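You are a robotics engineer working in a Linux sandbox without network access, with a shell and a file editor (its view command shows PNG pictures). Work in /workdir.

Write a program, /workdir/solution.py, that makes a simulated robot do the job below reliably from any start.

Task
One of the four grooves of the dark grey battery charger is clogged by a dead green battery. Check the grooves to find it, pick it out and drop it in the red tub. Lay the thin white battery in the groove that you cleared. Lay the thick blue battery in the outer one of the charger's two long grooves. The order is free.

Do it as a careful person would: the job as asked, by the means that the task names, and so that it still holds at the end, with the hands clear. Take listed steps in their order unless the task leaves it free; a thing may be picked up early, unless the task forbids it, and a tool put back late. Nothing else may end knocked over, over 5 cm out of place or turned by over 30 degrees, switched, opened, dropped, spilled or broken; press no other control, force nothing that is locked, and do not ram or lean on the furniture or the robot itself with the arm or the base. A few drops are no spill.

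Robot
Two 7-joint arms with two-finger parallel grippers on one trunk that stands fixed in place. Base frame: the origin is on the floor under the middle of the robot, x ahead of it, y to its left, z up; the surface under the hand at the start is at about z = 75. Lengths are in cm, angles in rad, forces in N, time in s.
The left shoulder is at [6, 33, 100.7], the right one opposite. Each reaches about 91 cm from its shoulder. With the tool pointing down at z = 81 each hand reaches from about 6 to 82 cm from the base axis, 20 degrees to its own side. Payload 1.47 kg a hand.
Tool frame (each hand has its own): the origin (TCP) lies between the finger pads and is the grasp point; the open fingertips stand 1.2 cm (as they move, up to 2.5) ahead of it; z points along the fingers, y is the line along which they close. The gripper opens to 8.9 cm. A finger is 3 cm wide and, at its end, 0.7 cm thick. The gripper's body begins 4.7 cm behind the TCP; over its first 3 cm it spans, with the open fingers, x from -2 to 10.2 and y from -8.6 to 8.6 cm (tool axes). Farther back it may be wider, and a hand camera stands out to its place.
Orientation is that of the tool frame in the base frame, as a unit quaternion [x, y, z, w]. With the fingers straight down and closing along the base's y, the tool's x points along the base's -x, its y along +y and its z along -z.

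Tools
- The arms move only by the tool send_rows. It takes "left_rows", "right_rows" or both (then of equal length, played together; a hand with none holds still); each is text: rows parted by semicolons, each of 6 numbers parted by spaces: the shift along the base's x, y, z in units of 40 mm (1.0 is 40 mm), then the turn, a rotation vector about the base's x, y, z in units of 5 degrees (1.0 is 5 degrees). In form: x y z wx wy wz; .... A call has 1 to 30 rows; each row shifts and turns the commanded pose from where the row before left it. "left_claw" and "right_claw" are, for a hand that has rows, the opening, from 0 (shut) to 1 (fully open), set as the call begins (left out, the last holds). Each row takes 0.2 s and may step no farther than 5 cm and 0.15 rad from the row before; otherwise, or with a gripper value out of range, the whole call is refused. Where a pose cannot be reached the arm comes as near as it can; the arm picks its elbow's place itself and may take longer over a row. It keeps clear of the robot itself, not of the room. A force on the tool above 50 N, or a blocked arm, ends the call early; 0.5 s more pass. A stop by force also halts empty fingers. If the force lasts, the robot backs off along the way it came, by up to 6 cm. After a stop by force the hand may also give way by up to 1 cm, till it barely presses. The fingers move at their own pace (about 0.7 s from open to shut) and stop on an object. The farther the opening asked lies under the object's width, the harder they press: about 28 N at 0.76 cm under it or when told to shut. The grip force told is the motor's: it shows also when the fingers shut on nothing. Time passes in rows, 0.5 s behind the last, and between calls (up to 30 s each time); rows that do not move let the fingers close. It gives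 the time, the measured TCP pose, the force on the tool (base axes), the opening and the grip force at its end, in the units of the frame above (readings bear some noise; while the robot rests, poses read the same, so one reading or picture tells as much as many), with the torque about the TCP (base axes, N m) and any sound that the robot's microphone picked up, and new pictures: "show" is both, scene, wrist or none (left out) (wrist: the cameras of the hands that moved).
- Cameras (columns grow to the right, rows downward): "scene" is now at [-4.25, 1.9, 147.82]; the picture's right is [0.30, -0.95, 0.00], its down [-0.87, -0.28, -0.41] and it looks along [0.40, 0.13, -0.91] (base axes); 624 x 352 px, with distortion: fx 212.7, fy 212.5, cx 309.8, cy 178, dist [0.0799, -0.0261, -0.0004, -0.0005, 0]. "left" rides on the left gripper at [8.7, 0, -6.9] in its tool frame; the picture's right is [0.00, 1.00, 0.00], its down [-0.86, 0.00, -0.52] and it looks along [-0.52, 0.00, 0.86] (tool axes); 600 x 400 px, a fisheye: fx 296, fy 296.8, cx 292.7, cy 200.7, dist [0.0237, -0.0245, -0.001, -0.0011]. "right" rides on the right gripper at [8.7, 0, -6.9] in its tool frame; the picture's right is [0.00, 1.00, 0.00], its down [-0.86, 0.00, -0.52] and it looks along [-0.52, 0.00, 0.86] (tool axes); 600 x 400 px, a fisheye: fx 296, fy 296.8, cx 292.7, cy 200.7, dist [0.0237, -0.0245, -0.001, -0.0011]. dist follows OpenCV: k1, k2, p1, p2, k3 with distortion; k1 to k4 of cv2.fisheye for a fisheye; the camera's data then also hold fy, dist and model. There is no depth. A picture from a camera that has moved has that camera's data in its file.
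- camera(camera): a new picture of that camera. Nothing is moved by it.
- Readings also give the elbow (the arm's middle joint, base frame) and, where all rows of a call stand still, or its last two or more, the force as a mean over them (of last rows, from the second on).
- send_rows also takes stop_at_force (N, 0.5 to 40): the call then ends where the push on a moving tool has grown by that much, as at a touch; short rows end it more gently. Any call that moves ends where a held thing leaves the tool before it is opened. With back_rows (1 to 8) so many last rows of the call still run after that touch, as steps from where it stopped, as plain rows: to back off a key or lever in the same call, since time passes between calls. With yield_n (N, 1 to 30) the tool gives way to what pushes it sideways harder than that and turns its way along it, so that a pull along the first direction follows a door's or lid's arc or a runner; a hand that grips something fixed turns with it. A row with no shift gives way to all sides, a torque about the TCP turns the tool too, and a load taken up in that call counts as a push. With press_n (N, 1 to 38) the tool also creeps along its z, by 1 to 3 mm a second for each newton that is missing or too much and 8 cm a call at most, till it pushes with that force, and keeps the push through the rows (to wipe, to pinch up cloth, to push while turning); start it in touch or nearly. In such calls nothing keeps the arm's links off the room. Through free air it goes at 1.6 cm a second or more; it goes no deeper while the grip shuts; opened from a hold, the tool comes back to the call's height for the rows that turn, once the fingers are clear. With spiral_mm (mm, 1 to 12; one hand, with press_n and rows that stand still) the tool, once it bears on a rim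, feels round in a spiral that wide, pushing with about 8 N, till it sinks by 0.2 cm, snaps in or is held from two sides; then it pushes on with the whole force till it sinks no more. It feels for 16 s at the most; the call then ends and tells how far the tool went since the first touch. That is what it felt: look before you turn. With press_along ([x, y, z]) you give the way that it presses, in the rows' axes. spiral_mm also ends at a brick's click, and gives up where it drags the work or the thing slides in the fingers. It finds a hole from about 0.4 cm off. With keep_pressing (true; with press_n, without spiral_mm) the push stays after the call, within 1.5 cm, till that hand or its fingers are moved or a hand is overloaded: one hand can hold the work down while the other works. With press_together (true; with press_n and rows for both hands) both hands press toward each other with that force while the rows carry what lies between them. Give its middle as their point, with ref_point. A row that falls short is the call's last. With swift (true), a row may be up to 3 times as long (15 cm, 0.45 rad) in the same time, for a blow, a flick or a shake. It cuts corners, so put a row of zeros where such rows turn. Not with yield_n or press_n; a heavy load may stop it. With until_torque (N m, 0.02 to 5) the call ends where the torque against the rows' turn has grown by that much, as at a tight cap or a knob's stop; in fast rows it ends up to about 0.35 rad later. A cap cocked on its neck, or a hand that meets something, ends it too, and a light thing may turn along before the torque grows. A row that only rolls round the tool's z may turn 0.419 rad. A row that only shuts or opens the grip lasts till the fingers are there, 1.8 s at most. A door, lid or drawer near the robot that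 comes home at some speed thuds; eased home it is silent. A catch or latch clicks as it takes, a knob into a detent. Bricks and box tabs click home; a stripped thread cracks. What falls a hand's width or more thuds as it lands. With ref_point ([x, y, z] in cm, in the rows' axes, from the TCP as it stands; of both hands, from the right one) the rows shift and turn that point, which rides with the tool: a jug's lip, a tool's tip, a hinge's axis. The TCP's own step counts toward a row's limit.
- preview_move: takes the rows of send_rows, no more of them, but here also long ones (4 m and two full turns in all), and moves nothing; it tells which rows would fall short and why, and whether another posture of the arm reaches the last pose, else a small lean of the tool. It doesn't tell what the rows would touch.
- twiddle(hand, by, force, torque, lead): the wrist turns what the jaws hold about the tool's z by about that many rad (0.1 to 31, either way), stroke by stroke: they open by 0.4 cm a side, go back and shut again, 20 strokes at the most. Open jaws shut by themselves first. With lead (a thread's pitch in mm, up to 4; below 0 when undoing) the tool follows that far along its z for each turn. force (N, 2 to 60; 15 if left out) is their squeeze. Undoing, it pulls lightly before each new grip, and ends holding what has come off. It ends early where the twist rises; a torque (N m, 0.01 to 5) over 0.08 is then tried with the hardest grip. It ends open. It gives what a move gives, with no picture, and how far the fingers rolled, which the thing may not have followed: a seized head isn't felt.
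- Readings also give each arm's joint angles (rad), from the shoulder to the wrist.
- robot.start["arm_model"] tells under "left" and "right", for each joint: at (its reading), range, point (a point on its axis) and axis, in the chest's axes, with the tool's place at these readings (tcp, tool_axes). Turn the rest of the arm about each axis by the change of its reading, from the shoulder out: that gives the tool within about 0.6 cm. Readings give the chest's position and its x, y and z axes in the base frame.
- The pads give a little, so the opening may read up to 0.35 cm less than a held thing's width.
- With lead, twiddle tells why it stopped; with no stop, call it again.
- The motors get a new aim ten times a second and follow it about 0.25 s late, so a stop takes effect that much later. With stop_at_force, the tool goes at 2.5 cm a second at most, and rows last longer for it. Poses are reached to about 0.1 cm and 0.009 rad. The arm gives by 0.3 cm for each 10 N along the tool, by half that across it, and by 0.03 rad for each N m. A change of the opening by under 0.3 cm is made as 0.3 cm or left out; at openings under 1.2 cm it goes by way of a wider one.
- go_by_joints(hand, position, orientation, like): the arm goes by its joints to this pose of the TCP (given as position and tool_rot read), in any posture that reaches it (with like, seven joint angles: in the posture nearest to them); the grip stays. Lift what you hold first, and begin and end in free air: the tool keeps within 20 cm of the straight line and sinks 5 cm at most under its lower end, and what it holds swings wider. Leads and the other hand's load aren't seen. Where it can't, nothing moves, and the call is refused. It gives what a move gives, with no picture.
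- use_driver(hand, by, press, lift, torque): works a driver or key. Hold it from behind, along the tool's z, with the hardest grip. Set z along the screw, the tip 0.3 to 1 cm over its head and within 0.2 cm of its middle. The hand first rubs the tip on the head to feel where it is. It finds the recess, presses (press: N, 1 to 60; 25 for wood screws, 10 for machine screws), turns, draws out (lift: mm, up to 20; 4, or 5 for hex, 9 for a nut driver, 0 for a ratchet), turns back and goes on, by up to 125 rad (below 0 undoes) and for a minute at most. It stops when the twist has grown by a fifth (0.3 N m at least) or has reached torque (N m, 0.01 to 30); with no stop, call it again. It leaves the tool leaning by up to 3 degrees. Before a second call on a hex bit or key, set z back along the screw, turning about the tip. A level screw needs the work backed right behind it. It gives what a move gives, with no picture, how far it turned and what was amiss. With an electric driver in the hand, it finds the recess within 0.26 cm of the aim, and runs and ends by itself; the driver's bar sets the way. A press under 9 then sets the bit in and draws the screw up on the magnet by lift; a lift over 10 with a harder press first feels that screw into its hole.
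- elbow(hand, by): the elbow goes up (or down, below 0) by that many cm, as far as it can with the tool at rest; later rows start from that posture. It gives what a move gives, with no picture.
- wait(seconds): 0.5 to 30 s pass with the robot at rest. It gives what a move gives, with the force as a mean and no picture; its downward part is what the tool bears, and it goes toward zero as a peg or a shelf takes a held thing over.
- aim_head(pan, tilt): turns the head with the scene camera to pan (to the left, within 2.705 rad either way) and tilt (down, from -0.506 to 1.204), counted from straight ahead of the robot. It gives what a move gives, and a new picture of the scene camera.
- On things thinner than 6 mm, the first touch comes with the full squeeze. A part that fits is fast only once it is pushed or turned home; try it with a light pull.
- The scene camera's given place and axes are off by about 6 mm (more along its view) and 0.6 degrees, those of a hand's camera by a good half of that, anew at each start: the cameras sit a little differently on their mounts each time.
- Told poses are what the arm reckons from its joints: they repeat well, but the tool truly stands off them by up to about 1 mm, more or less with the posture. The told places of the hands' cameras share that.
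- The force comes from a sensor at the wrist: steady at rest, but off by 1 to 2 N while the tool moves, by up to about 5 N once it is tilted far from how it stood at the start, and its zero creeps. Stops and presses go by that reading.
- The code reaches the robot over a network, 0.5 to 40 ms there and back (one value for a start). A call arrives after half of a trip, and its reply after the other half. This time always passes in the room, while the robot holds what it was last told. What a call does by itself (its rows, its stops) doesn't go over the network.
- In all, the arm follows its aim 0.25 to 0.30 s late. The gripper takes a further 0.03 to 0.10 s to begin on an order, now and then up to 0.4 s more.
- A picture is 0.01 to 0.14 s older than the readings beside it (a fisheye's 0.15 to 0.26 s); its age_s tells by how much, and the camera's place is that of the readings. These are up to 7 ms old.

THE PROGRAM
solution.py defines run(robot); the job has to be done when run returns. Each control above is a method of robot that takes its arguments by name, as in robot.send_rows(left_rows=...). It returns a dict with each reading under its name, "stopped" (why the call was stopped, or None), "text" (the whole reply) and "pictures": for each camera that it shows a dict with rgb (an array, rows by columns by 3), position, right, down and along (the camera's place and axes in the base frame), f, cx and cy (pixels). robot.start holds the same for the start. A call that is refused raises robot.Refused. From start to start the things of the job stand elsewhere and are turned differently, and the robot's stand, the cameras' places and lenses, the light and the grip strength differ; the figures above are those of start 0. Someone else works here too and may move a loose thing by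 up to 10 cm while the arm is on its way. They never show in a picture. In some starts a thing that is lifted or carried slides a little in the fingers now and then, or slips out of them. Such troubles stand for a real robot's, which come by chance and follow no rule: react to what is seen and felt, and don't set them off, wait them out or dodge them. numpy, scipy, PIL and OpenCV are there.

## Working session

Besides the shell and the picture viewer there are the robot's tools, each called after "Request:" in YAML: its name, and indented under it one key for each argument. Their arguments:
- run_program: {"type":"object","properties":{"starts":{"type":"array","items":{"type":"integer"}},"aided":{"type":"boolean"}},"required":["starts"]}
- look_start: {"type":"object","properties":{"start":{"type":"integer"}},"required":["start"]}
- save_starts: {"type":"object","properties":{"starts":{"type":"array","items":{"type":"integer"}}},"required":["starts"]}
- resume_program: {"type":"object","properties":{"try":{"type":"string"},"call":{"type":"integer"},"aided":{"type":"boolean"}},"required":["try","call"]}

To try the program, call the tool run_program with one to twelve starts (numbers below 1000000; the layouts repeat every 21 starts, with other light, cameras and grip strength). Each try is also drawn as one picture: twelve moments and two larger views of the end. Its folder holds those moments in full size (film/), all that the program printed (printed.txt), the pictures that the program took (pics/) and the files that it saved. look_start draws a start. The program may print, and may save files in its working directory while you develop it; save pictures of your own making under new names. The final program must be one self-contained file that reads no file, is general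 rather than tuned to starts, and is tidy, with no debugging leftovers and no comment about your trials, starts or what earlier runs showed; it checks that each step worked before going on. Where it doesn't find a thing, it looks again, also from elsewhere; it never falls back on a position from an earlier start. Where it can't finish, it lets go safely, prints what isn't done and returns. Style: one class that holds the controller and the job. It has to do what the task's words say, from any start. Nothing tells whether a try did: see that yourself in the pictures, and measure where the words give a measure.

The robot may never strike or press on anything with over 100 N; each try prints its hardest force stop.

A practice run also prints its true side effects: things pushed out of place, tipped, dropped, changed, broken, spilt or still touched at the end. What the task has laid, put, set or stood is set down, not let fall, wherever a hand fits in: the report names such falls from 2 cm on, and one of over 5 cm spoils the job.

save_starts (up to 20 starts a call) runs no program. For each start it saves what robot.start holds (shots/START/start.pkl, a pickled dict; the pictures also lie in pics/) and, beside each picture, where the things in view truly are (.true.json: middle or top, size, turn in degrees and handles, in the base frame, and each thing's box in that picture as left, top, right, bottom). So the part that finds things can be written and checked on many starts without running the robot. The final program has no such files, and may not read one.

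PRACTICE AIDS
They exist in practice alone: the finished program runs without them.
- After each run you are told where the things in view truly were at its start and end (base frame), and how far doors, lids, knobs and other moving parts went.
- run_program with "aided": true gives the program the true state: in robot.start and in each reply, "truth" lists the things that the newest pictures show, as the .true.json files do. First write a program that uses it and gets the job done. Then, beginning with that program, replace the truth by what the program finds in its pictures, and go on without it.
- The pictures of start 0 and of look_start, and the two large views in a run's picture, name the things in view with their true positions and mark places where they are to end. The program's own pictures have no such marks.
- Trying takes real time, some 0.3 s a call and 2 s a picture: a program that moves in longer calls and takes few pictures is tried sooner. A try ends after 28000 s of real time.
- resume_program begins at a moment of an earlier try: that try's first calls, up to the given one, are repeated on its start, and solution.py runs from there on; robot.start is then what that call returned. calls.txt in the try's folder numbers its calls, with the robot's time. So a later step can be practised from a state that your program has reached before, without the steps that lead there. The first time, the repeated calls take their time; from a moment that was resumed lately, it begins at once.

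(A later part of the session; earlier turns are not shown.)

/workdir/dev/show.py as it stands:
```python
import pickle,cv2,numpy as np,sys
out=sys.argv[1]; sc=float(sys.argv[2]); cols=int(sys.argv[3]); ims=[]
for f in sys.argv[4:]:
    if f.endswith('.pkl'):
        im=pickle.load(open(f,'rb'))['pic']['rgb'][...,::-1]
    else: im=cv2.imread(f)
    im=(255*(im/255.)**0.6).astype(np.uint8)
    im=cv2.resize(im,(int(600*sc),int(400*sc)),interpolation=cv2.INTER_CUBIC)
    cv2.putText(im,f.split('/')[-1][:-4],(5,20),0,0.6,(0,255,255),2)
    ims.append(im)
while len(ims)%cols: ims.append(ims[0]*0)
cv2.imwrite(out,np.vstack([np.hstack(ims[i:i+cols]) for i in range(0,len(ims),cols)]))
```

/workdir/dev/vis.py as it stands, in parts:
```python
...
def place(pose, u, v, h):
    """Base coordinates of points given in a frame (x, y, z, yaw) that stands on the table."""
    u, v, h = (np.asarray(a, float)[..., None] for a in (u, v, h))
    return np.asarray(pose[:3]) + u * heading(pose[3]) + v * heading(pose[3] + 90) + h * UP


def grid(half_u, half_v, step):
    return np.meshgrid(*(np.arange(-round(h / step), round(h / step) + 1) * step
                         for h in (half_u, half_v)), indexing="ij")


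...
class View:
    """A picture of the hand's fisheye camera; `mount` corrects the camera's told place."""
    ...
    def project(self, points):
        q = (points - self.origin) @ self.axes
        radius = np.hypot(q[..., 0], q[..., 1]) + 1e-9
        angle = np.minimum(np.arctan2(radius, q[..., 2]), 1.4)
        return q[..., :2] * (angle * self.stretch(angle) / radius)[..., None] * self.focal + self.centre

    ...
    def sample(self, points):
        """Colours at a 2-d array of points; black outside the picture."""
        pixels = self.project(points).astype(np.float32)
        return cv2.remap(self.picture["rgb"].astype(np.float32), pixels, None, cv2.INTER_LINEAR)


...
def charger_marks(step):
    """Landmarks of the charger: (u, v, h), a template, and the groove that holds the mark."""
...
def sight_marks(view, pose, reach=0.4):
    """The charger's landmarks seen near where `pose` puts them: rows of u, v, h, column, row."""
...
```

View /workdir/dev/v1.png

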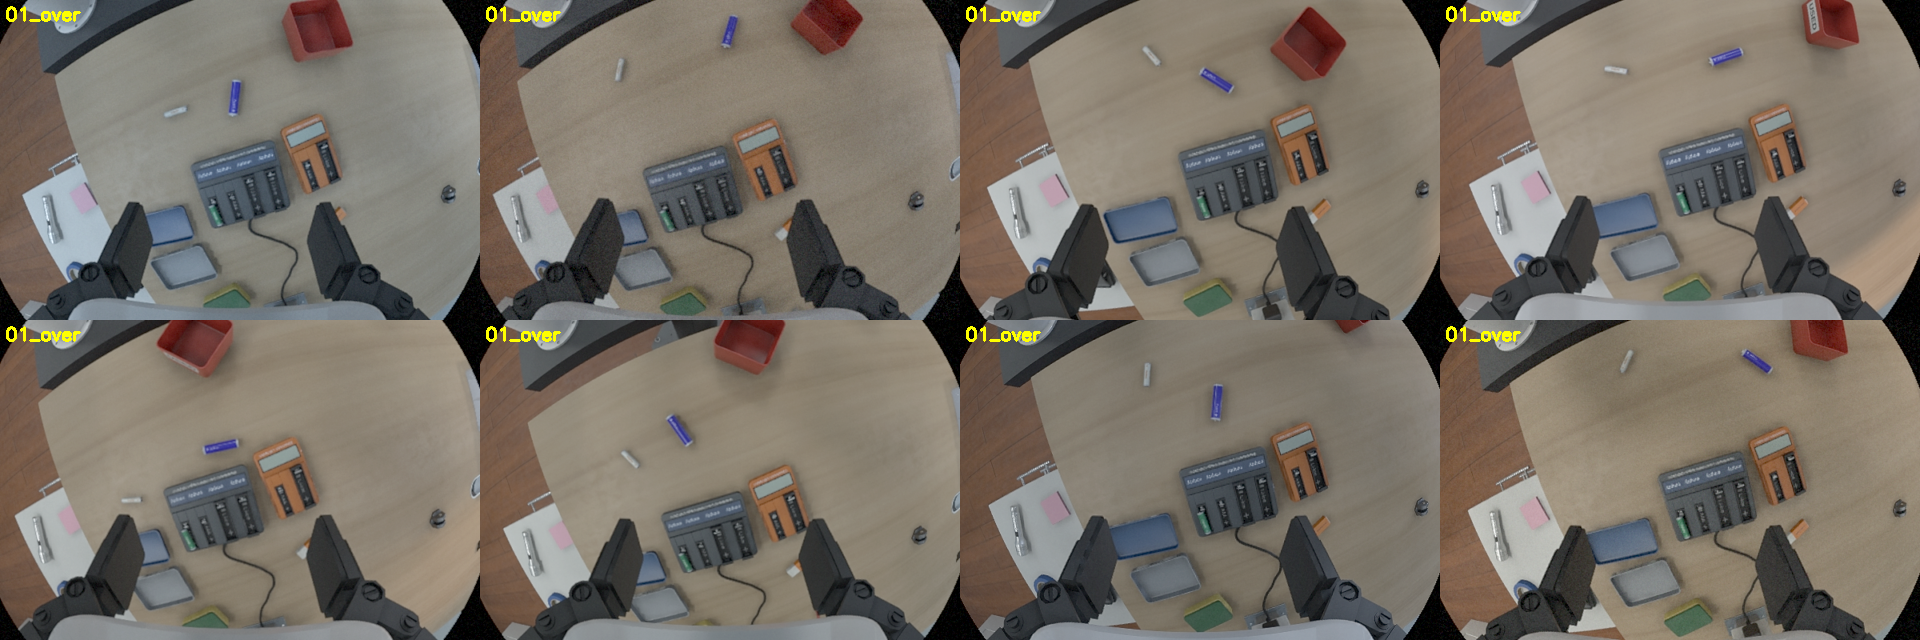

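```bash
cd /workdir && cat > dev/t_ba.py <<'EOF'
import sys; sys.path.insert(0,'dev')
from vis import *
import pickle,glob,time
def load(f): return pickle.load(open(f,'rb'))
D=sorted(glob.glob('runs/007_start*')); obs=[]; TR=[]
marks=[m[0] for m in charger_marks(0.025)]
for i,d in enumerate(D):
    m=np.load(d+'/mount.npy')
    o=load(d+'/01_over.pkl'); tr=[t for t in o['truth'] if t['name']=='battery charger'][0]; TR.append([*tr['centre'][:2],75,-3])
    for f in sorted(glob.glob(d+'/0[2-5]_*.pkl')):
        L=load(f); t=[t for t in L['truth'] if t['name']=='battery charger'][0]
        if f.endswith('c0.pkl'): print(d,t['centre'],t['yaw'],np.round([L['pic'][k] for k in ('f','fy','cx','cy')],1),L['pic']['dist'])
        s=sight_marks(View(L['pic'],m),np.array(TR[-1]),0.4)
        idx=[int(np.argmin(np.linalg.norm(np.array(marks)-r[:3],axis=1))) for r in s]
        obs.append((i,L['pic'],idx,s[:,3:]))
n=len(D); M0=np.array(marks); TR=np.array(TR)
def un(x): return x[:30].reshape(10,3),x[30:30+9*n].reshape(n,9)
def res(x):
    M,P=un(x); r=[]
    for i,p,idx,px in obs:
        pose=TR[i]+[P[i,0],P[i,1],0,P[i,2]]
        r.append((View(p,P[i,3:]).project(place(pose,*(M0+M)[idx].T))-px).ravel())
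    r+= [(P[:,:2]/0.07*.5).ravel(),P[:,2]/0.2*.5,(P[:,3:6]/0.3*.5).ravel(),(P[:,6:]/0.35*.5).ravel(),(M/0.5*.5).ravel()]
    return np.concatenate(r)
r=least_squares(res,np.zeros(30+9*n),loss='soft_l1',f_scale=0.7)
M,P=un(r.x); np.set_printoptions(suppress=True,linewidth=150)
print(np.round(np.c_[M0+M,M],3)); print(np.round(P,2)); print(r.fun[:sum(len(o[2])*2 for o in obs)].std())
EOF
python3 dev/t_ba.py
```

```text
runs/007_start1 [57.0, -10.8, 76.7] -93.0 [296.  296.8 292.7 200.7] [ 0.0237 -0.0245 -0.001  -0.0011]
runs/007_start12 [57.0, -15.8, 76.7] -93.0 [296.  296.8 292.7 200.7] [ 0.0237 -0.0245 -0.001  -0.0011]
runs/007_start2 [57.0, -5.8, 76.7] -93.0 [296.  296.8 292.7 200.7] [ 0.0237 -0.0245 -0.001  -0.0011]
runs/007_start3 [57.0, -5.8, 76.7] -93.0 [296.  296.8 292.7 200.7] [ 0.0237 -0.0245 -0.001  -0.0011]
runs/007_start4 [57.0, -15.8, 76.7] -93.0 [296.  296.8 292.7 200.7] [ 0.0237 -0.0245 -0.001  -0.0011]
runs/007_start5 [62.0, -15.8, 76.7] -93.0 [296.  296.8 292.7 200.7] [ 0.0237 -0.0245 -0.001  -0.0011]
runs/007_start6 [57.0, -5.8, 76.7] -93.0 [296.  296.8 292.7 200.7] [ 0.0237 -0.0245 -0.001  -0.0011]
runs/007_start7 [57.0, -5.8, 76.7] -93.0 [296.  296.8 292.7 200.7] [ 0.0237 -0.0245 -0.001  -0.0011]
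[[ 4.967 -5.732  1.787 -0.004 -0.012 -0.013]
 [ 4.987 -2.253  1.727  0.016 -0.033 -0.073]
 [ 4.758  1.665  1.728  0.008 -0.055 -0.072]
 [ 0.139  1.694  1.723  0.019 -0.026 -0.077]
 [ 4.753  5.648  1.77   0.003 -0.072 -0.03 ]
 [ 0.147  5.671  1.748  0.027 -0.049 -0.052]
 [-5.248 -7.379  1.626  0.052 -0.049 -0.274]
 [-5.21   7.253  1.708  0.09  -0.077 -0.192]
 [-3.145 -7.319  1.786 -0.025  0.011 -0.114]
 [-3.136  7.228  1.749 -0.016 -0.102 -0.151]]
[[-0.12  0.04  0.17  0.26 -0.17 -1.04  0.08  0.17 -0.01]
 [ 0.11  0.   -0.1   0.53  0.12 -0.   -0.05  0.21  0.04]
 [ 0.03 -0.1  -0.1   0.02 -0.18  0.43 -0.35  0.18 -0.29]
 [ 0.08 -0.02 -0.12 -0.13  0.15 -0.7  -0.03 -0.18  0.04]
 [ 0.05 -0.01  0.03  0.45  0.27 -0.11 -0.24  0.35  0.19]
 [-0.09  0.13 -0.08 -0.35  0.05 -0.62 -0.02 -0.18 -0.07]
 [-0.05  0.01  0.3  -0.28  0.16 -0.01 -0.38  0.17  0.01]
 [-0.02 -0.05 -0.01 -0.08 -0.21 -0.17  0.14  0.19  0.09]]
0.40920059819515425
```

```bash
cd /workdir && python3 - <<'EOF'
import json,numpy as np,glob
for s in range(21):
    T={}
    for f in glob.glob(f'shots/{s}/**/*.true.json',recursive=True):
        j=json.load(open(f))
        L=j if isinstance(j,list) else j.get('things',j)
        for t in L:
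            if 'centre' in t: T[t['name']]=np.array(t['centre'][:2])
    g=lambda k:T.get(k,np.array([np.nan,np.nan]))
    tub,w,b,c=g('tub for used batteries'),g('rechargeable AAA battery'),g('lithium battery'),g('battery charger')
    print(s,tub,w,b,c,'reach %.0f'%np.hypot(*(tub-[6,-33])),'tub-b %.0f tub-w %.0f w-b %.0f'%(np.hypot(*(tub-b)),np.hypot(*(tub-w)),np.hypot(*(w-b))))
EOF
cat > dev/t_o.py <<'EOF'
import sys; sys.path.insert(0,'dev')
from vis import *
import pickle,glob
def load(f): return pickle.load(open(f,'rb'))
N={'alk':'alkaline AAA battery','rec':'rechargeable AAA battery','lit':'lithium battery'}
rows=[]
for k,tag in (('alk','c0'),('alk','c2'),('alk','look_alk'),('rec','over'),('rec','look_rec'),('lit','look_lit')):
    row=[]
    for d in sorted(glob.glob('runs/007_start*')):
        L=load(glob.glob(d+f'/*_{tag}.pkl')[0]); t=[t for t in L['truth'] if t['name']==N[k]][0]
        v=View(L['pic'],np.load(d+'/mount.npy')); h=4.4 if k=='lit' else 3.3
        u,w=grid(h,h*.7,h/110); im=v.sample(place([*t['centre'],t['yaw']],u.T,-w.T,0))
        row.append((255*(im[...,::-1]/255)**.6).astype(np.uint8))
    rows.append(np.hstack(row))
cv2.imwrite('dev/v1.png',np.vstack(rows))
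EOF
python3 dev/t_o.py
```

```text
0 [26.8 35.6] [ 39.5 -19.1] [32.   2.1] [57.  -5.8] reach 72 tub-b 34 tub-w 56 w-b 22
1 [34.6 11.3] [ 39.9 -17.4] [41.5 -6.5] [ 57.  -10.8] reach 53 tub-b 19 tub-w 29 w-b 11
2 [38.9 14.8] [ 32.1 -11.8] [40.1 -2.7] [57.  -5.8] reach 58 tub-b 18 tub-w 27 w-b 12
3 [35.7 27.6] [ 33.4 -15.6] [37.7  3.8] [57.  -5.8] reach 67 tub-b 24 tub-w 43 w-b 20
4 [27.7 -7.8] [ 49.7 -30.6] [ 46.4 -10.6] [ 57.  -15.8] reach 33 tub-b 19 tub-w 32 w-b 20
5 [30.6  2.7] [ 43.1 -24.8] [ 41.5 -14.1] [ 62.  -15.8] reach 43 tub-b 20 tub-w 30 w-b 11
6 [27.8 32.4] [ 31.7 -12.9] [40.9 -3. ] [57.  -5.8] reach 69 tub-b 38 tub-w 45 w-b 14
7 [33.2 26.1] [ 28.3 -11.5] [35.9 11.2] [57.  -5.8] reach 65 tub-b 15 tub-w 38 w-b 24
8 [38.7  7.3] [ 33.1 -15.3] [28.9 -9. ] [ 57.  -10.8] reach 52 tub-b 19 tub-w 23 w-b 8
9 [45.6 24.7] [ 29.7 -25.7] [34.2 -6.9] [ 57.  -15.8] reach 70 tub-b 34 tub-w 53 w-b 19
10 [32.6 11.1] [ 52.5 -16.7] [40.3 -7. ] [ 62.  -10.8] reach 52 tub-b 20 tub-w 34 w-b 16
11 [29.2  1.1] [ 31.5 -27.8] [ 30.3 -14.3] [ 57.  -15.8] reach 41 tub-b 15 tub-w 29 w-b 14
12 [34.7 17.9] [ 30.9 -20.9] [31.8  0.2] [ 57.  -15.8] reach 58 tub-b 18 tub-w 39 w-b 21
13 [42.4 28.3] [ 40.  -20.9] [29.9 -6.8] [ 57.  -10.8] reach 71 tub-b 37 tub-w 49 w-b 17
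14 [41.7 25.6] [ 48.  -21.2] [36.9 -2.2] [ 62.  -15.8] reach 69 tub-b 28 tub-w 47 w-b 22
15 [51.1 33.5] [ 37.  -17.4] [37.5 -2.1] [62.  -5.8] reach 80 tub-b 38 tub-w 53 w-b 15
16 [25.9 28.7] [ 33.6 -18.1] [27.2 -4. ] [ 57.  -10.8] reach 65 tub-b 33 tub-w 47 w-b 15
17 [32.1 27.9] [ 31.7 -24.6] [35.7 -6.6] [ 57.  -10.8] reach 66 tub-b 35 tub-w 53 w-b 18
18 [37.  29.2] [ 28.5 -12.7] [34.4 -2.6] [57.  -5.8] reach 69 tub-b 32 tub-w 43 w-b 12
19 [32.2 34. ] [ 45.2 -22. ] [41.1  0.5] [ 57.  -10.8] reach 72 tub-b 35 tub-w 57 w-b 23
20 [47. 27.] [ 31.  -14.8] [30.5  0. ] [57.  -5.8] reach 73 tub-b 32 tub-w 45 w-b 15
```

View /workdir/dev/v1.png

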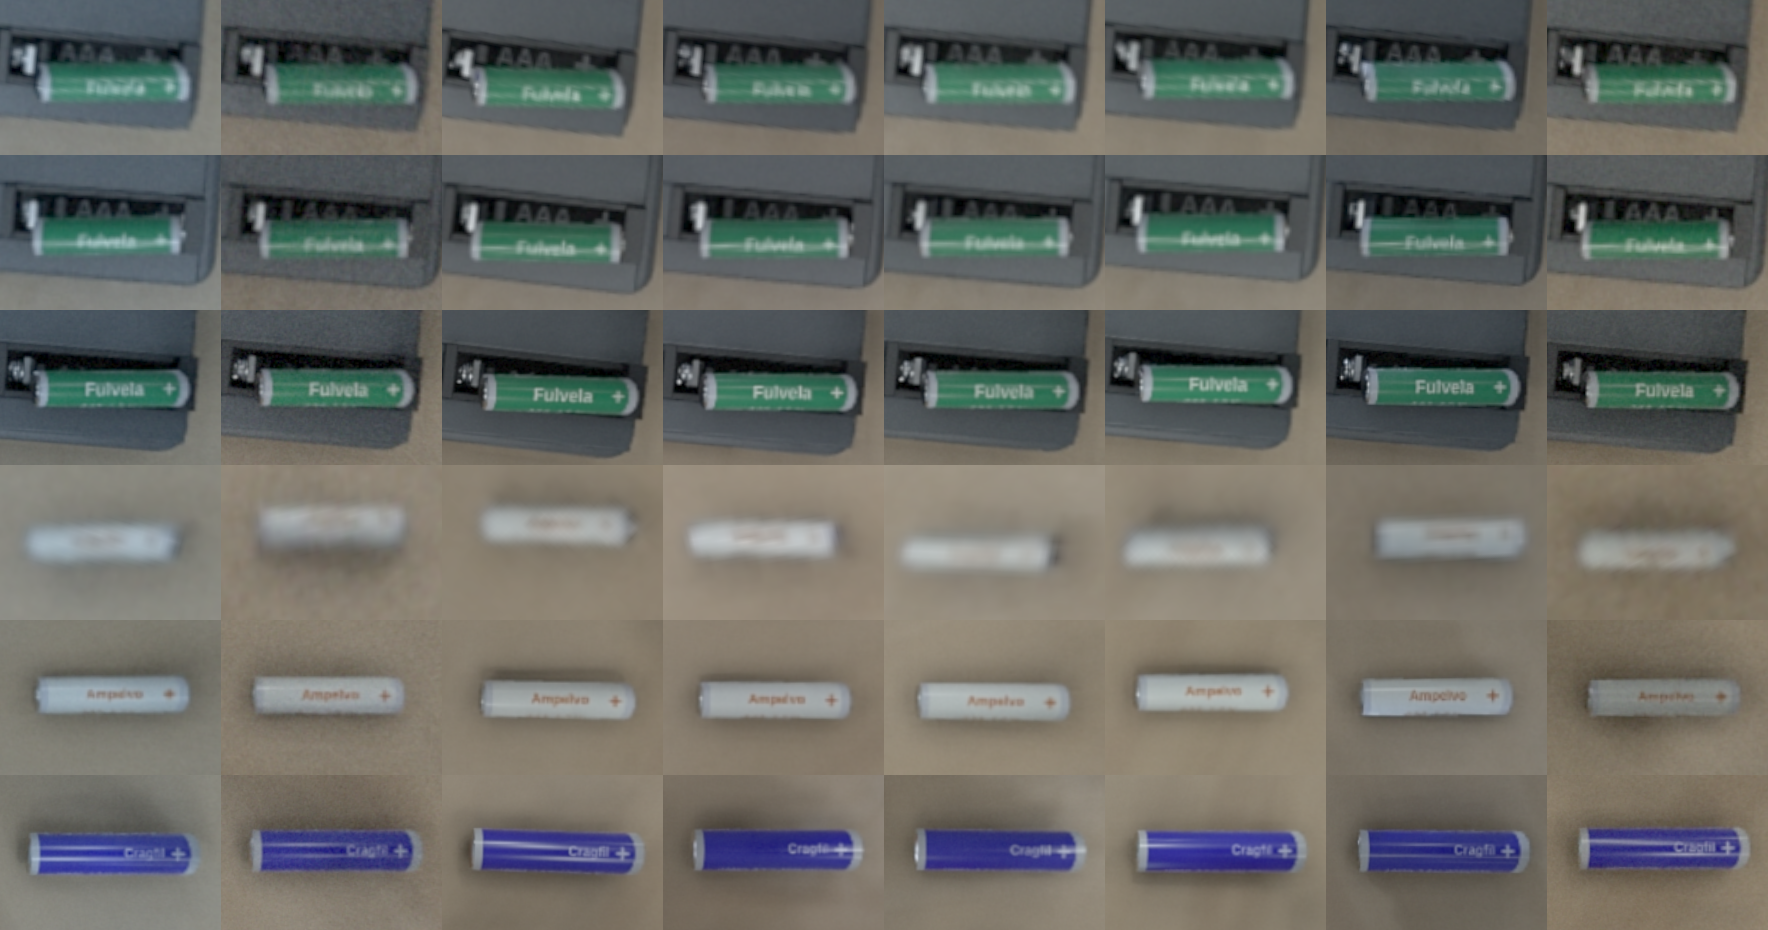

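```bash
cd /workdir && cat > dev/t_col.py <<'EOF'
import sys; sys.path.insert(0,'dev')
from vis import *
import pickle,glob
np.set_printoptions(suppress=True,linewidth=200,precision=2)
def load(f): return pickle.load(open(f,'rb'))
N={'alk':'alkaline AAA battery','rec':'rechargeable AAA battery','lit':'lithium battery'}
for d in sorted(glob.glob('runs/007_start*')):
    m=np.load(d+'/mount.npy'); L=load(d+'/01_over.pkl'); v=View(L['pic'],m)
    u,w=grid(15,20,0.3); tab=np.median(v.sample(place([38,0,75,0],u,w,0)).reshape(-1,3),0)
    out=[d[-3:],tab]
    for k,tag in (('alk','c0'),('rec','over'),('rec','look_rec'),('rec','held_rec'),('lit','over'),('lit','look_lit')):
        L=load(glob.glob(d+f'/*_{tag}.pkl')[0]); t=[t for t in L['truth'] if t['name']==N[k]][0]
        v=View(L['pic'],m); u,w=grid(1.5,.3,.1); c=np.median(v.sample(place([*t['centre'],t['yaw']],u,w,0)).reshape(-1,3),0)
        out.append(np.log((c+6)/(tab+6)))
        if tag=='look_rec':
            c=np.median(v.sample(place([*t['centre'],t['yaw']],u,w+1.3,0)).reshape(-1,3),0); out.append(np.log((c+6)/(tab+6)))
    print(*out)
L=load('runs/007_start2/01_over.pkl'); im=L['pic']['rgb'].astype(float); tab=np.median(im[60:140,200:400].reshape(-1,3),0)
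for n,(x,y) in dict(tubin=(435,55),tubside=(450,90),tester=(420,165),testerdisp=(418,147),tray=(225,272),gtray=(255,325),sponge=(310,372),floor=(40,200),charger=(320,215),paper=(90,240),pink=(118,235),finger=(155,290)).items():
    print(n,np.log((np.median(im[y-2:y+3,x-2:x+3].reshape(-1,3),0)+6)/(tab+6)))
EOF
python3 dev/t_col.py; python3 dev/show.py dev/v1.png 0.8 4 runs/007_start{1,7}/*_held_{rec,lit}.pkl runs/007_start{1,7}/*_above.pkl runs/007_start{1,7}/*_end.pkl
```

```text
rt1 [85.87 84.62 75.89] [-1.01 -0.1  -0.18] [0.27 0.4  0.56] [0.21 0.37 0.56] [-0.2  -0.22 -0.27] [-0.86 -0.75 -0.59] [-1.11 -1.    0.44] [-0.74 -0.57  0.43]
t12 [88.64 78.   63.63] [-1.23 -0.32 -0.4 ] [-0.19 -0.07  0.12] [0.22 0.37 0.57] [-0.1  -0.08 -0.08] [-0.79 -0.66 -0.47] [-1.05 -0.93  0.43] [-1.   -0.83  0.31]
rt2 [90.77 79.83 64.05] [-1.29 -0.37 -0.5 ] [0.06 0.15 0.28] [0.21 0.36 0.54] [-0.07 -0.06 -0.06] [-1.4  -1.27 -1.08] [-0.81 -0.7   0.53] [-0.6  -0.44  0.44]
rt3 [106.53  93.16  76.11] [-1.37 -0.42 -0.52] [0.28 0.41 0.59] [0.11 0.25 0.45] [-0.18 -0.18 -0.19] [-1.03 -0.89 -0.66] [-0.64 -0.52  0.52] [-1.57 -1.47  0.08]
rt4 [96.78 85.39 68.7 ] [-1.08 -0.17 -0.26] [0.17 0.3  0.47] [0.25 0.42 0.61] [-0.    0.01  0.  ] [-0.91 -0.78 -0.59] [-0.93 -0.84  0.49] [-1.41 -1.32  0.18]
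rt5 [91.6  81.12 64.69] [-0.94 -0.05 -0.17] [0.23 0.35 0.51] [0.35 0.52 0.7 ] [-0.07 -0.08 -0.12] [-1.1  -1.04 -0.87] [-1.15 -1.01  0.39] [-1.35 -1.31  0.47]
rt6 [77.12 70.   58.53] [-1.01 -0.11 -0.17] [0.22 0.36 0.55] [0.29 0.47 0.65] [-0.08 -0.09 -0.12] [-0.7  -0.55 -0.38] [-0.81 -0.67  0.5 ] [-1.06 -0.92  0.22]
rt7 [89.38 76.27 57.83] [-1.36 -0.29 -0.44] [0.09 0.21 0.39] [-0.1   0.07  0.26] [-0.27 -0.26 -0.26] [-0.92 -0.75 -0.56] [-1.08 -1.03  0.47] [-0.99 -0.88  0.36]
tubin [-0.62 -1.64 -1.5 ]
tubside [-0.53 -1.84 -1.79]
tester [-0.24 -0.53 -0.81]
testerdisp [-0.25 -0.37 -0.49]
tray [-0.71 -0.32  0.21]
gtray [-0.14  0.07  0.32]
sponge [-0.97 -0.38 -0.47]
floor [-0.16 -0.47 -0.64]
charger [-0.8  -0.57 -0.29]
paper [0.43 0.59 0.79]
pink [0.48 0.33 0.67]
finger [-1.47 -1.39 -1.23]
```

View /workdir/dev/v1.png

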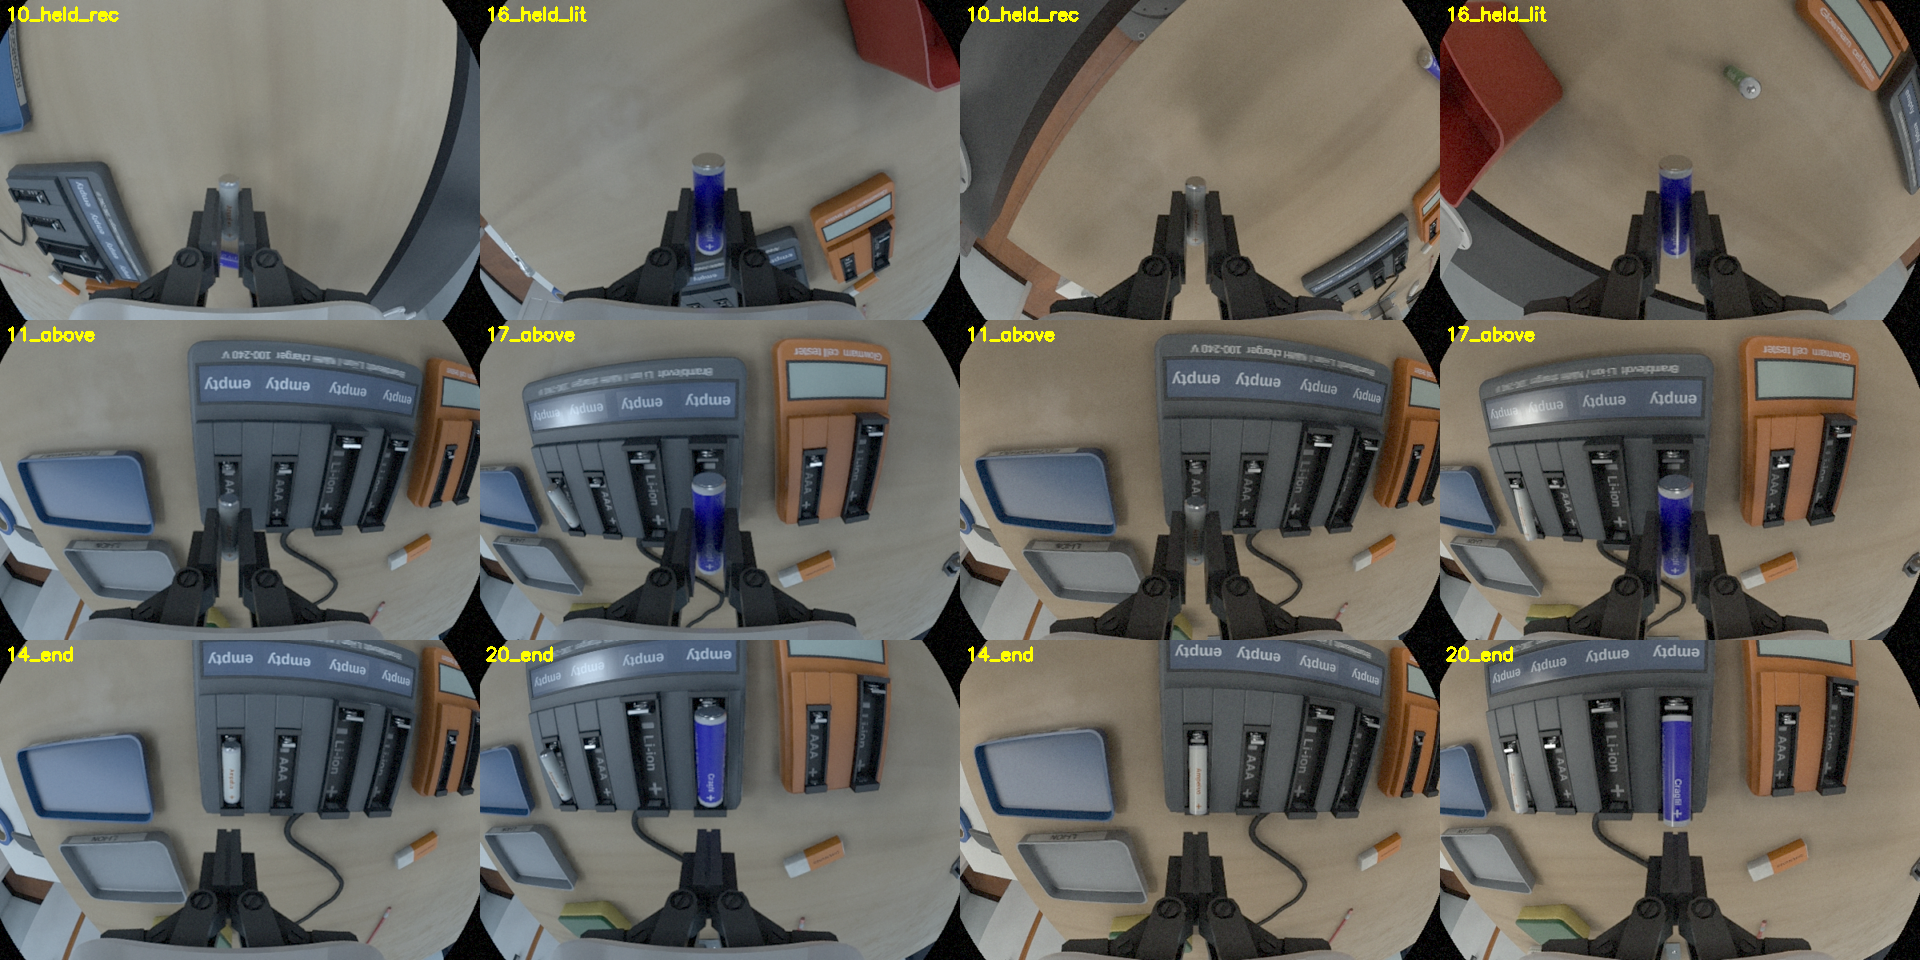

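```bash
cd /workdir && python3 - <<'EOF'
import pickle,glob,numpy as np
np.set_printoptions(suppress=True,linewidth=200,precision=2)
for tag in ('over','c0','tub','above'):
  for d in sorted(glob.glob('runs/007_start*')):
    L=pickle.load(open(sorted(glob.glob(d+f'/*_{tag}.pkl'))[0],'rb'))['last']; print(tag,d[-3:],np.array(L['right_joint angles']),np.array(L['right_elbow']))
s=pickle.load(open('shots/0/start.pkl','rb')); print([j['range'] for j in s['arm_model']['right']['joints']] if 'joints' in s['arm_model']['right'] else s['arm_model']['right'])
P=np.array([pickle.load(open(f'shots/{i}/start.pkl','rb'))['right_position']+pickle.load(open(f'shots/{i}/start.pkl','rb'))['left_position'] for i in range(40)]); print(P.min(0),P.max(0))
EOF
cat runs/006_start0/printed.txt | cut -c1-200 | tail -40
```

```text
over rt1 [ 0.94  0.39 -0.77  1.3   0.46  1.85 -2.57] [ 17.71 -23.42 126.33]
over t12 [ 0.9   0.38 -0.72  1.3   0.44  1.85 -2.56] [ 17.8  -23.79 126.38]
over rt2 [ 0.87  0.36 -0.67  1.31  0.41  1.83 -2.54] [ 17.71 -24.2  126.62]
over rt3 [ 1.12  0.5  -1.1   1.28  0.59  1.92 -2.67] [ 17.31 -20.4  125.21]
over rt4 [ 0.05  0.32  0.41  1.32  0.12  1.77 -2.33] [ 19.82 -30.2  126.9 ]
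over rt5 [ 0.02  0.32  0.44  1.33  0.12  1.76 -2.32] [ 19.8  -30.48 127.02]
over rt6 [ 1.11  0.5  -1.09  1.28  0.59  1.93 -2.66] [ 17.4 -20.5 125.2]
over rt7 [ 2.64 -0.65 -1.8   1.3  -0.31  1.81 -2.01] [ 24.79 -37.4  123.31]
c0 rt1 [ 0.82  0.73 -0.68  1.37  0.49  1.37 -3.  ] [ 23.91 -18.69 119.78]
c0 t12 [ 0.77  0.67 -0.67  1.48  0.45  1.32 -3.07] [ 23.69 -20.48 121.22]
c0 rt2 [ 0.79  0.79 -0.58  1.24  0.47  1.41 -2.89] [ 24.9  -18.   118.22]
c0 rt3 [ 0.96  0.9  -0.9   1.23  0.71  1.49 -3.01] [ 23.72 -15.   116.42]
c0 rt4 [-0.03  0.6   0.41  1.49 -0.17  1.26 -2.69] [ 26.6  -31.62 122.19]
c0 rt5 [ 0.01  0.8   0.41  1.15 -0.23  1.4  -2.71] [ 30.39 -30.7  117.6 ]
c0 rt6 [ 0.97  0.91 -0.92  1.23  0.72  1.5  -3.01] [ 23.62 -14.82 116.3 ]
c0 rt7 [ 2.95 -1.01 -2.03  1.23 -0.75  1.5  -2.26] [ 32.5  -33.4  114.28]
tub rt1 [ 1.35  0.31 -0.38  1.93  0.14  0.93 -0.1 ] [ 10.9 -20.2 127.1]
tub t12 [ 1.2   0.47 -0.17  1.67  0.1   1.01 -0.06] [ 13.39 -16.62 124.4 ]
tub rt2 [ 1.52  0.55 -0.68  1.68  0.39  1.05 -0.25] [ 10.21 -14.39 123.5 ]
tub rt3 [ 1.49  0.83 -0.6   1.22  0.48  1.16 -0.23] [ 10.9   -8.8  117.31]
tub rt4 [ 0.08 -0.46  0.78  2.63  0.41  0.9  -0.32] [ -3.91 -30.1  128.62]
tub rt5 [ 0.33  0.    0.64  2.3   0.    0.84 -0.  ] [  9.09 -28.58 129.99]
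tub rt6 [ 1.57  0.81 -0.51  1.23  0.42  1.06 -0.21] [  8.5   -8.5  117.49]
tub rt7 [ 3.06 -1.18 -1.61  1.61 -1.19  1.51 -0.36] [ 33.49 -30.   111.6 ]
above rt1 [ 0.46  0.47 -0.19  1.83  0.12  0.85 -2.86] [ 22.49 -25.79 124.42]
above t12 [ 0.63  0.48 -0.47  1.87  0.28  0.85 -3.07] [ 21.68 -24.5  124.5 ]
above rt2 [ 0.92  0.62 -0.64  1.73  0.44  0.94 -2.99] [ 21.   -18.71 122.09]
above rt3 [ 0.67  0.54 -0.34  1.75  0.22  0.89 -2.85] [ 22.3  -22.4  123.19]
above rt4 [-0.83  1.09  1.39  1.8  -1.13  1.31 -2.22] [ 27.71 -48.91 113.41]
above rt5 [-0.52  0.84  0.95  1.6  -0.74  1.11 -2.46] [ 28.81 -41.22 118.11]
above rt6 [ 2.6  -1.07 -1.84  1.67 -1.08  1.29 -2.1 ] [ 31.11 -42.31 113.6 ]
above rt7 [ 2.56 -1.41 -1.53  1.64 -1.41  1.6  -2.02] [ 32.99 -44.51 105.61]
{'at': [1.46433, -0.44506, -0.8498, 1.99683, -0.33371, 1.45613, -2.43753], 'range': [[-3.05433, 3.05433], [-2.02458, 2.05949], [-3.05433, 3.05433], [-0.05236, 3.15905], [-3.05433, 3.05433], [-1.65806, 3.10669], [-3.05433, 3.05433]], 'point': [[6.0, -33.0, 0.0], [6.0, -33.0, 0.0], [4.66, -45.54, 26.45], [8.91, -42.85, 27.94], [37.1, -22.18, 31.31], [37.1, -22.18, 31.31], [42.91, -17.27, 21.61]], 'axis': [[0.0, 0.0, 1.0], [-0.9943, 0.1063, 0.0], [-0.0458, -0.428, 0.9026], [-0.5843, 0.7443, 0.3234], [0.7568, 0.6436, -0.1142], [-0.6481, 0.7616, -0.0022], [0.0016, -0.0015, -1.0]], 'slides': [False, False, False, False, False, False, False], 'tcp': [42.93, -17.3, 6.63], 'tool_axes': [[-1.0, -0.0009, -0.0016], [-0.0009, 1.0, -0.0015], [0.0016, -0.0015, -1.0]]}
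[ 31.61 -38.77 103.14  31.98  -0.42 103.17] [ 46.3  -13.06 113.99  47.51  20.52 114.13]
    w0 rechargeable AAA battery [-16.88, -14.2, 75.5] yaw 112.0 tilt 0 [75.0, 76.0]
    w0 lithium battery [-25.38, 6.58, 75.8] yaw -119.0 tilt 0 [75.0, 76.6]
    w0 tray for lithium batteries [14.43, -17.47, 75.9] yaw -87.0 tilt 0 [75.0, 76.8]
lifted uvz [-17.34, -13.38, 87.94] F [0.3, 0.5, -0.2] T [-0.07, 0.05, 0.01] w 1.04 27.8 t 45.9 
    w1 rechargeable AAA battery [-2.58, -6.24, 85.8] yaw -3.0 tilt 0 [85.2, 86.3]
    w2 rechargeable AAA battery [3.7, -5.61, 80.1] yaw -3.0 tilt 15 [79.0, 81.2]
in uvz [4.05, -5.61, 80.44] F [0.0, 0.1, 0.8] T [0.0, 0.05, -0.02] w 1.04 27.6 t 57.7 
    w3 rechargeable AAA battery [3.7, -5.61, 78.0] yaw -3.0 tilt 15 [77.0, 79.1]
    w3 battery charger [0.0, 0.0, 76.7] yaw -93.0 tilt 0 [75.0, 78.4]
push 1.30 uvz [3.85, -5.67, 80.46] F [0.0, -0.1, 0.7] T [0.03, 0.04, -0.01] w 1.04 27.9 t 59.1 
    w4 battery charger [0.0, 0.0, 76.7] yaw -93.0 tilt 0 [75.0, 78.4]
push 1.20 uvz [3.76, -5.62, 80.47] F [0.2, 0.0, 0.7] T [0.01, 0.01, -0.02] w 1.04 27.5 t 60.4 
    w4 battery charger [0.0, 0.0, 76.7] yaw -93.0 tilt 0 [75.0, 78.4]
push 1.10 uvz [3.7, -5.65, 80.5] F [1.5, 0.3, 1.0] T [0.0, 0.02, -0.02] w 1.04 28.0 t 61.8 
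    spring [1.0, -5.76, 77.4] 0.05
    w4 battery charger [0.0, 0.0, 76.7] yaw -93.0 tilt 0 [75.0, 78.4]
push 1.00 uvz [3.61, -5.6, 80.49] F [1.6, -0.8, 0.8] T [0.02, -0.04, 0.02] w 1.04 27.4 t 63.2 
    spring [0.9, -5.76, 77.4] 0.14
    w4 battery charger [0.0, 0.0, 76.7] yaw -93.0 tilt 0 [75.0, 78.4]
push 0.90 uvz [3.48, -5.66, 80.53] F [1.5, -0.1, 1.3] T [0.04, 0.0, -0.02] w 1.04 28.4 t 64.5 
    spring [0.8, -5.77, 77.4] 0.11
    w4 battery charger [-0.1, -0.01, 76.7] yaw -94.0 tilt 0 [75.0, 78.4]
tilt 12 uvz [3.68, -5.65, 80.38] F [1.7, 0.1, 1.1] T [0.0, 0.05, -0.02] w 1.04 27.9 t 65.9 
    w5_12 rechargeable AAA battery [3.2, -5.64, 78.0] yaw -3.0 tilt 12 [77.0, 78.9]
    spring [0.8, -5.77, 77.4] 0.07
tilt 9 uvz [3.74, -5.69, 80.23] F [1.5, -0.6, 0.3] T [0.01, -0.03, 0.01] w 1.04 28.1 t 67.3 
    w5_9 rechargeable AAA battery [3.1, -5.65, 77.9] yaw -3.0 tilt 9 [77.0, 78.7]
    spring [0.7, -5.77, 77.4] 0.12
tilt 6 uvz [3.86, -5.61, 80.25] F [-0.5, 0.1, 0.8] T [-0.05, 0.03, -0.02] w 1.04 27.9 t 68.6 
    w5_6 rechargeable AAA battery [3.1, -5.65, 77.9] yaw -3.0 tilt 6 [77.2, 78.7]
    spring [0.7, -5.77, 77.4] 0.11
open uvz [3.86, -5.61, 80.25] F [0.2, 0.2, 0.5] T [-0.02, 0.03, -0.01] w 1.93 0.1 t 70.4 
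    w6 rechargeable AAA battery [3.19, -5.54, 78.0] yaw -3.0 tilt 7 [77.2, 78.8]
    spring [0.8, -5.77, 77.4] 0.07
    w7 rechargeable AAA battery [3.19, -5.54, 78.0] yaw -3.0 tilt 7 [77.2, 78.8]
    spring [0.8, -5.77, 77.4] 0.07
press uvz [3.53, -5.54, 80.2] F [-2.0, -0.6, 7.0] T [-0.05, 0.17, 0.0] w 0.0 21.7 t 77.8 
    w8 rechargeable AAA battery [3.1, -5.65, 77.3] yaw -4.0 tilt 2 [76.8, 77.8]
    spring [0.7, -5.67, 77.4] 0.18
    w8 battery charger [-0.1, -0.01, 76.7] yaw -94.0 tilt 0 [75.0, 78.4]
```

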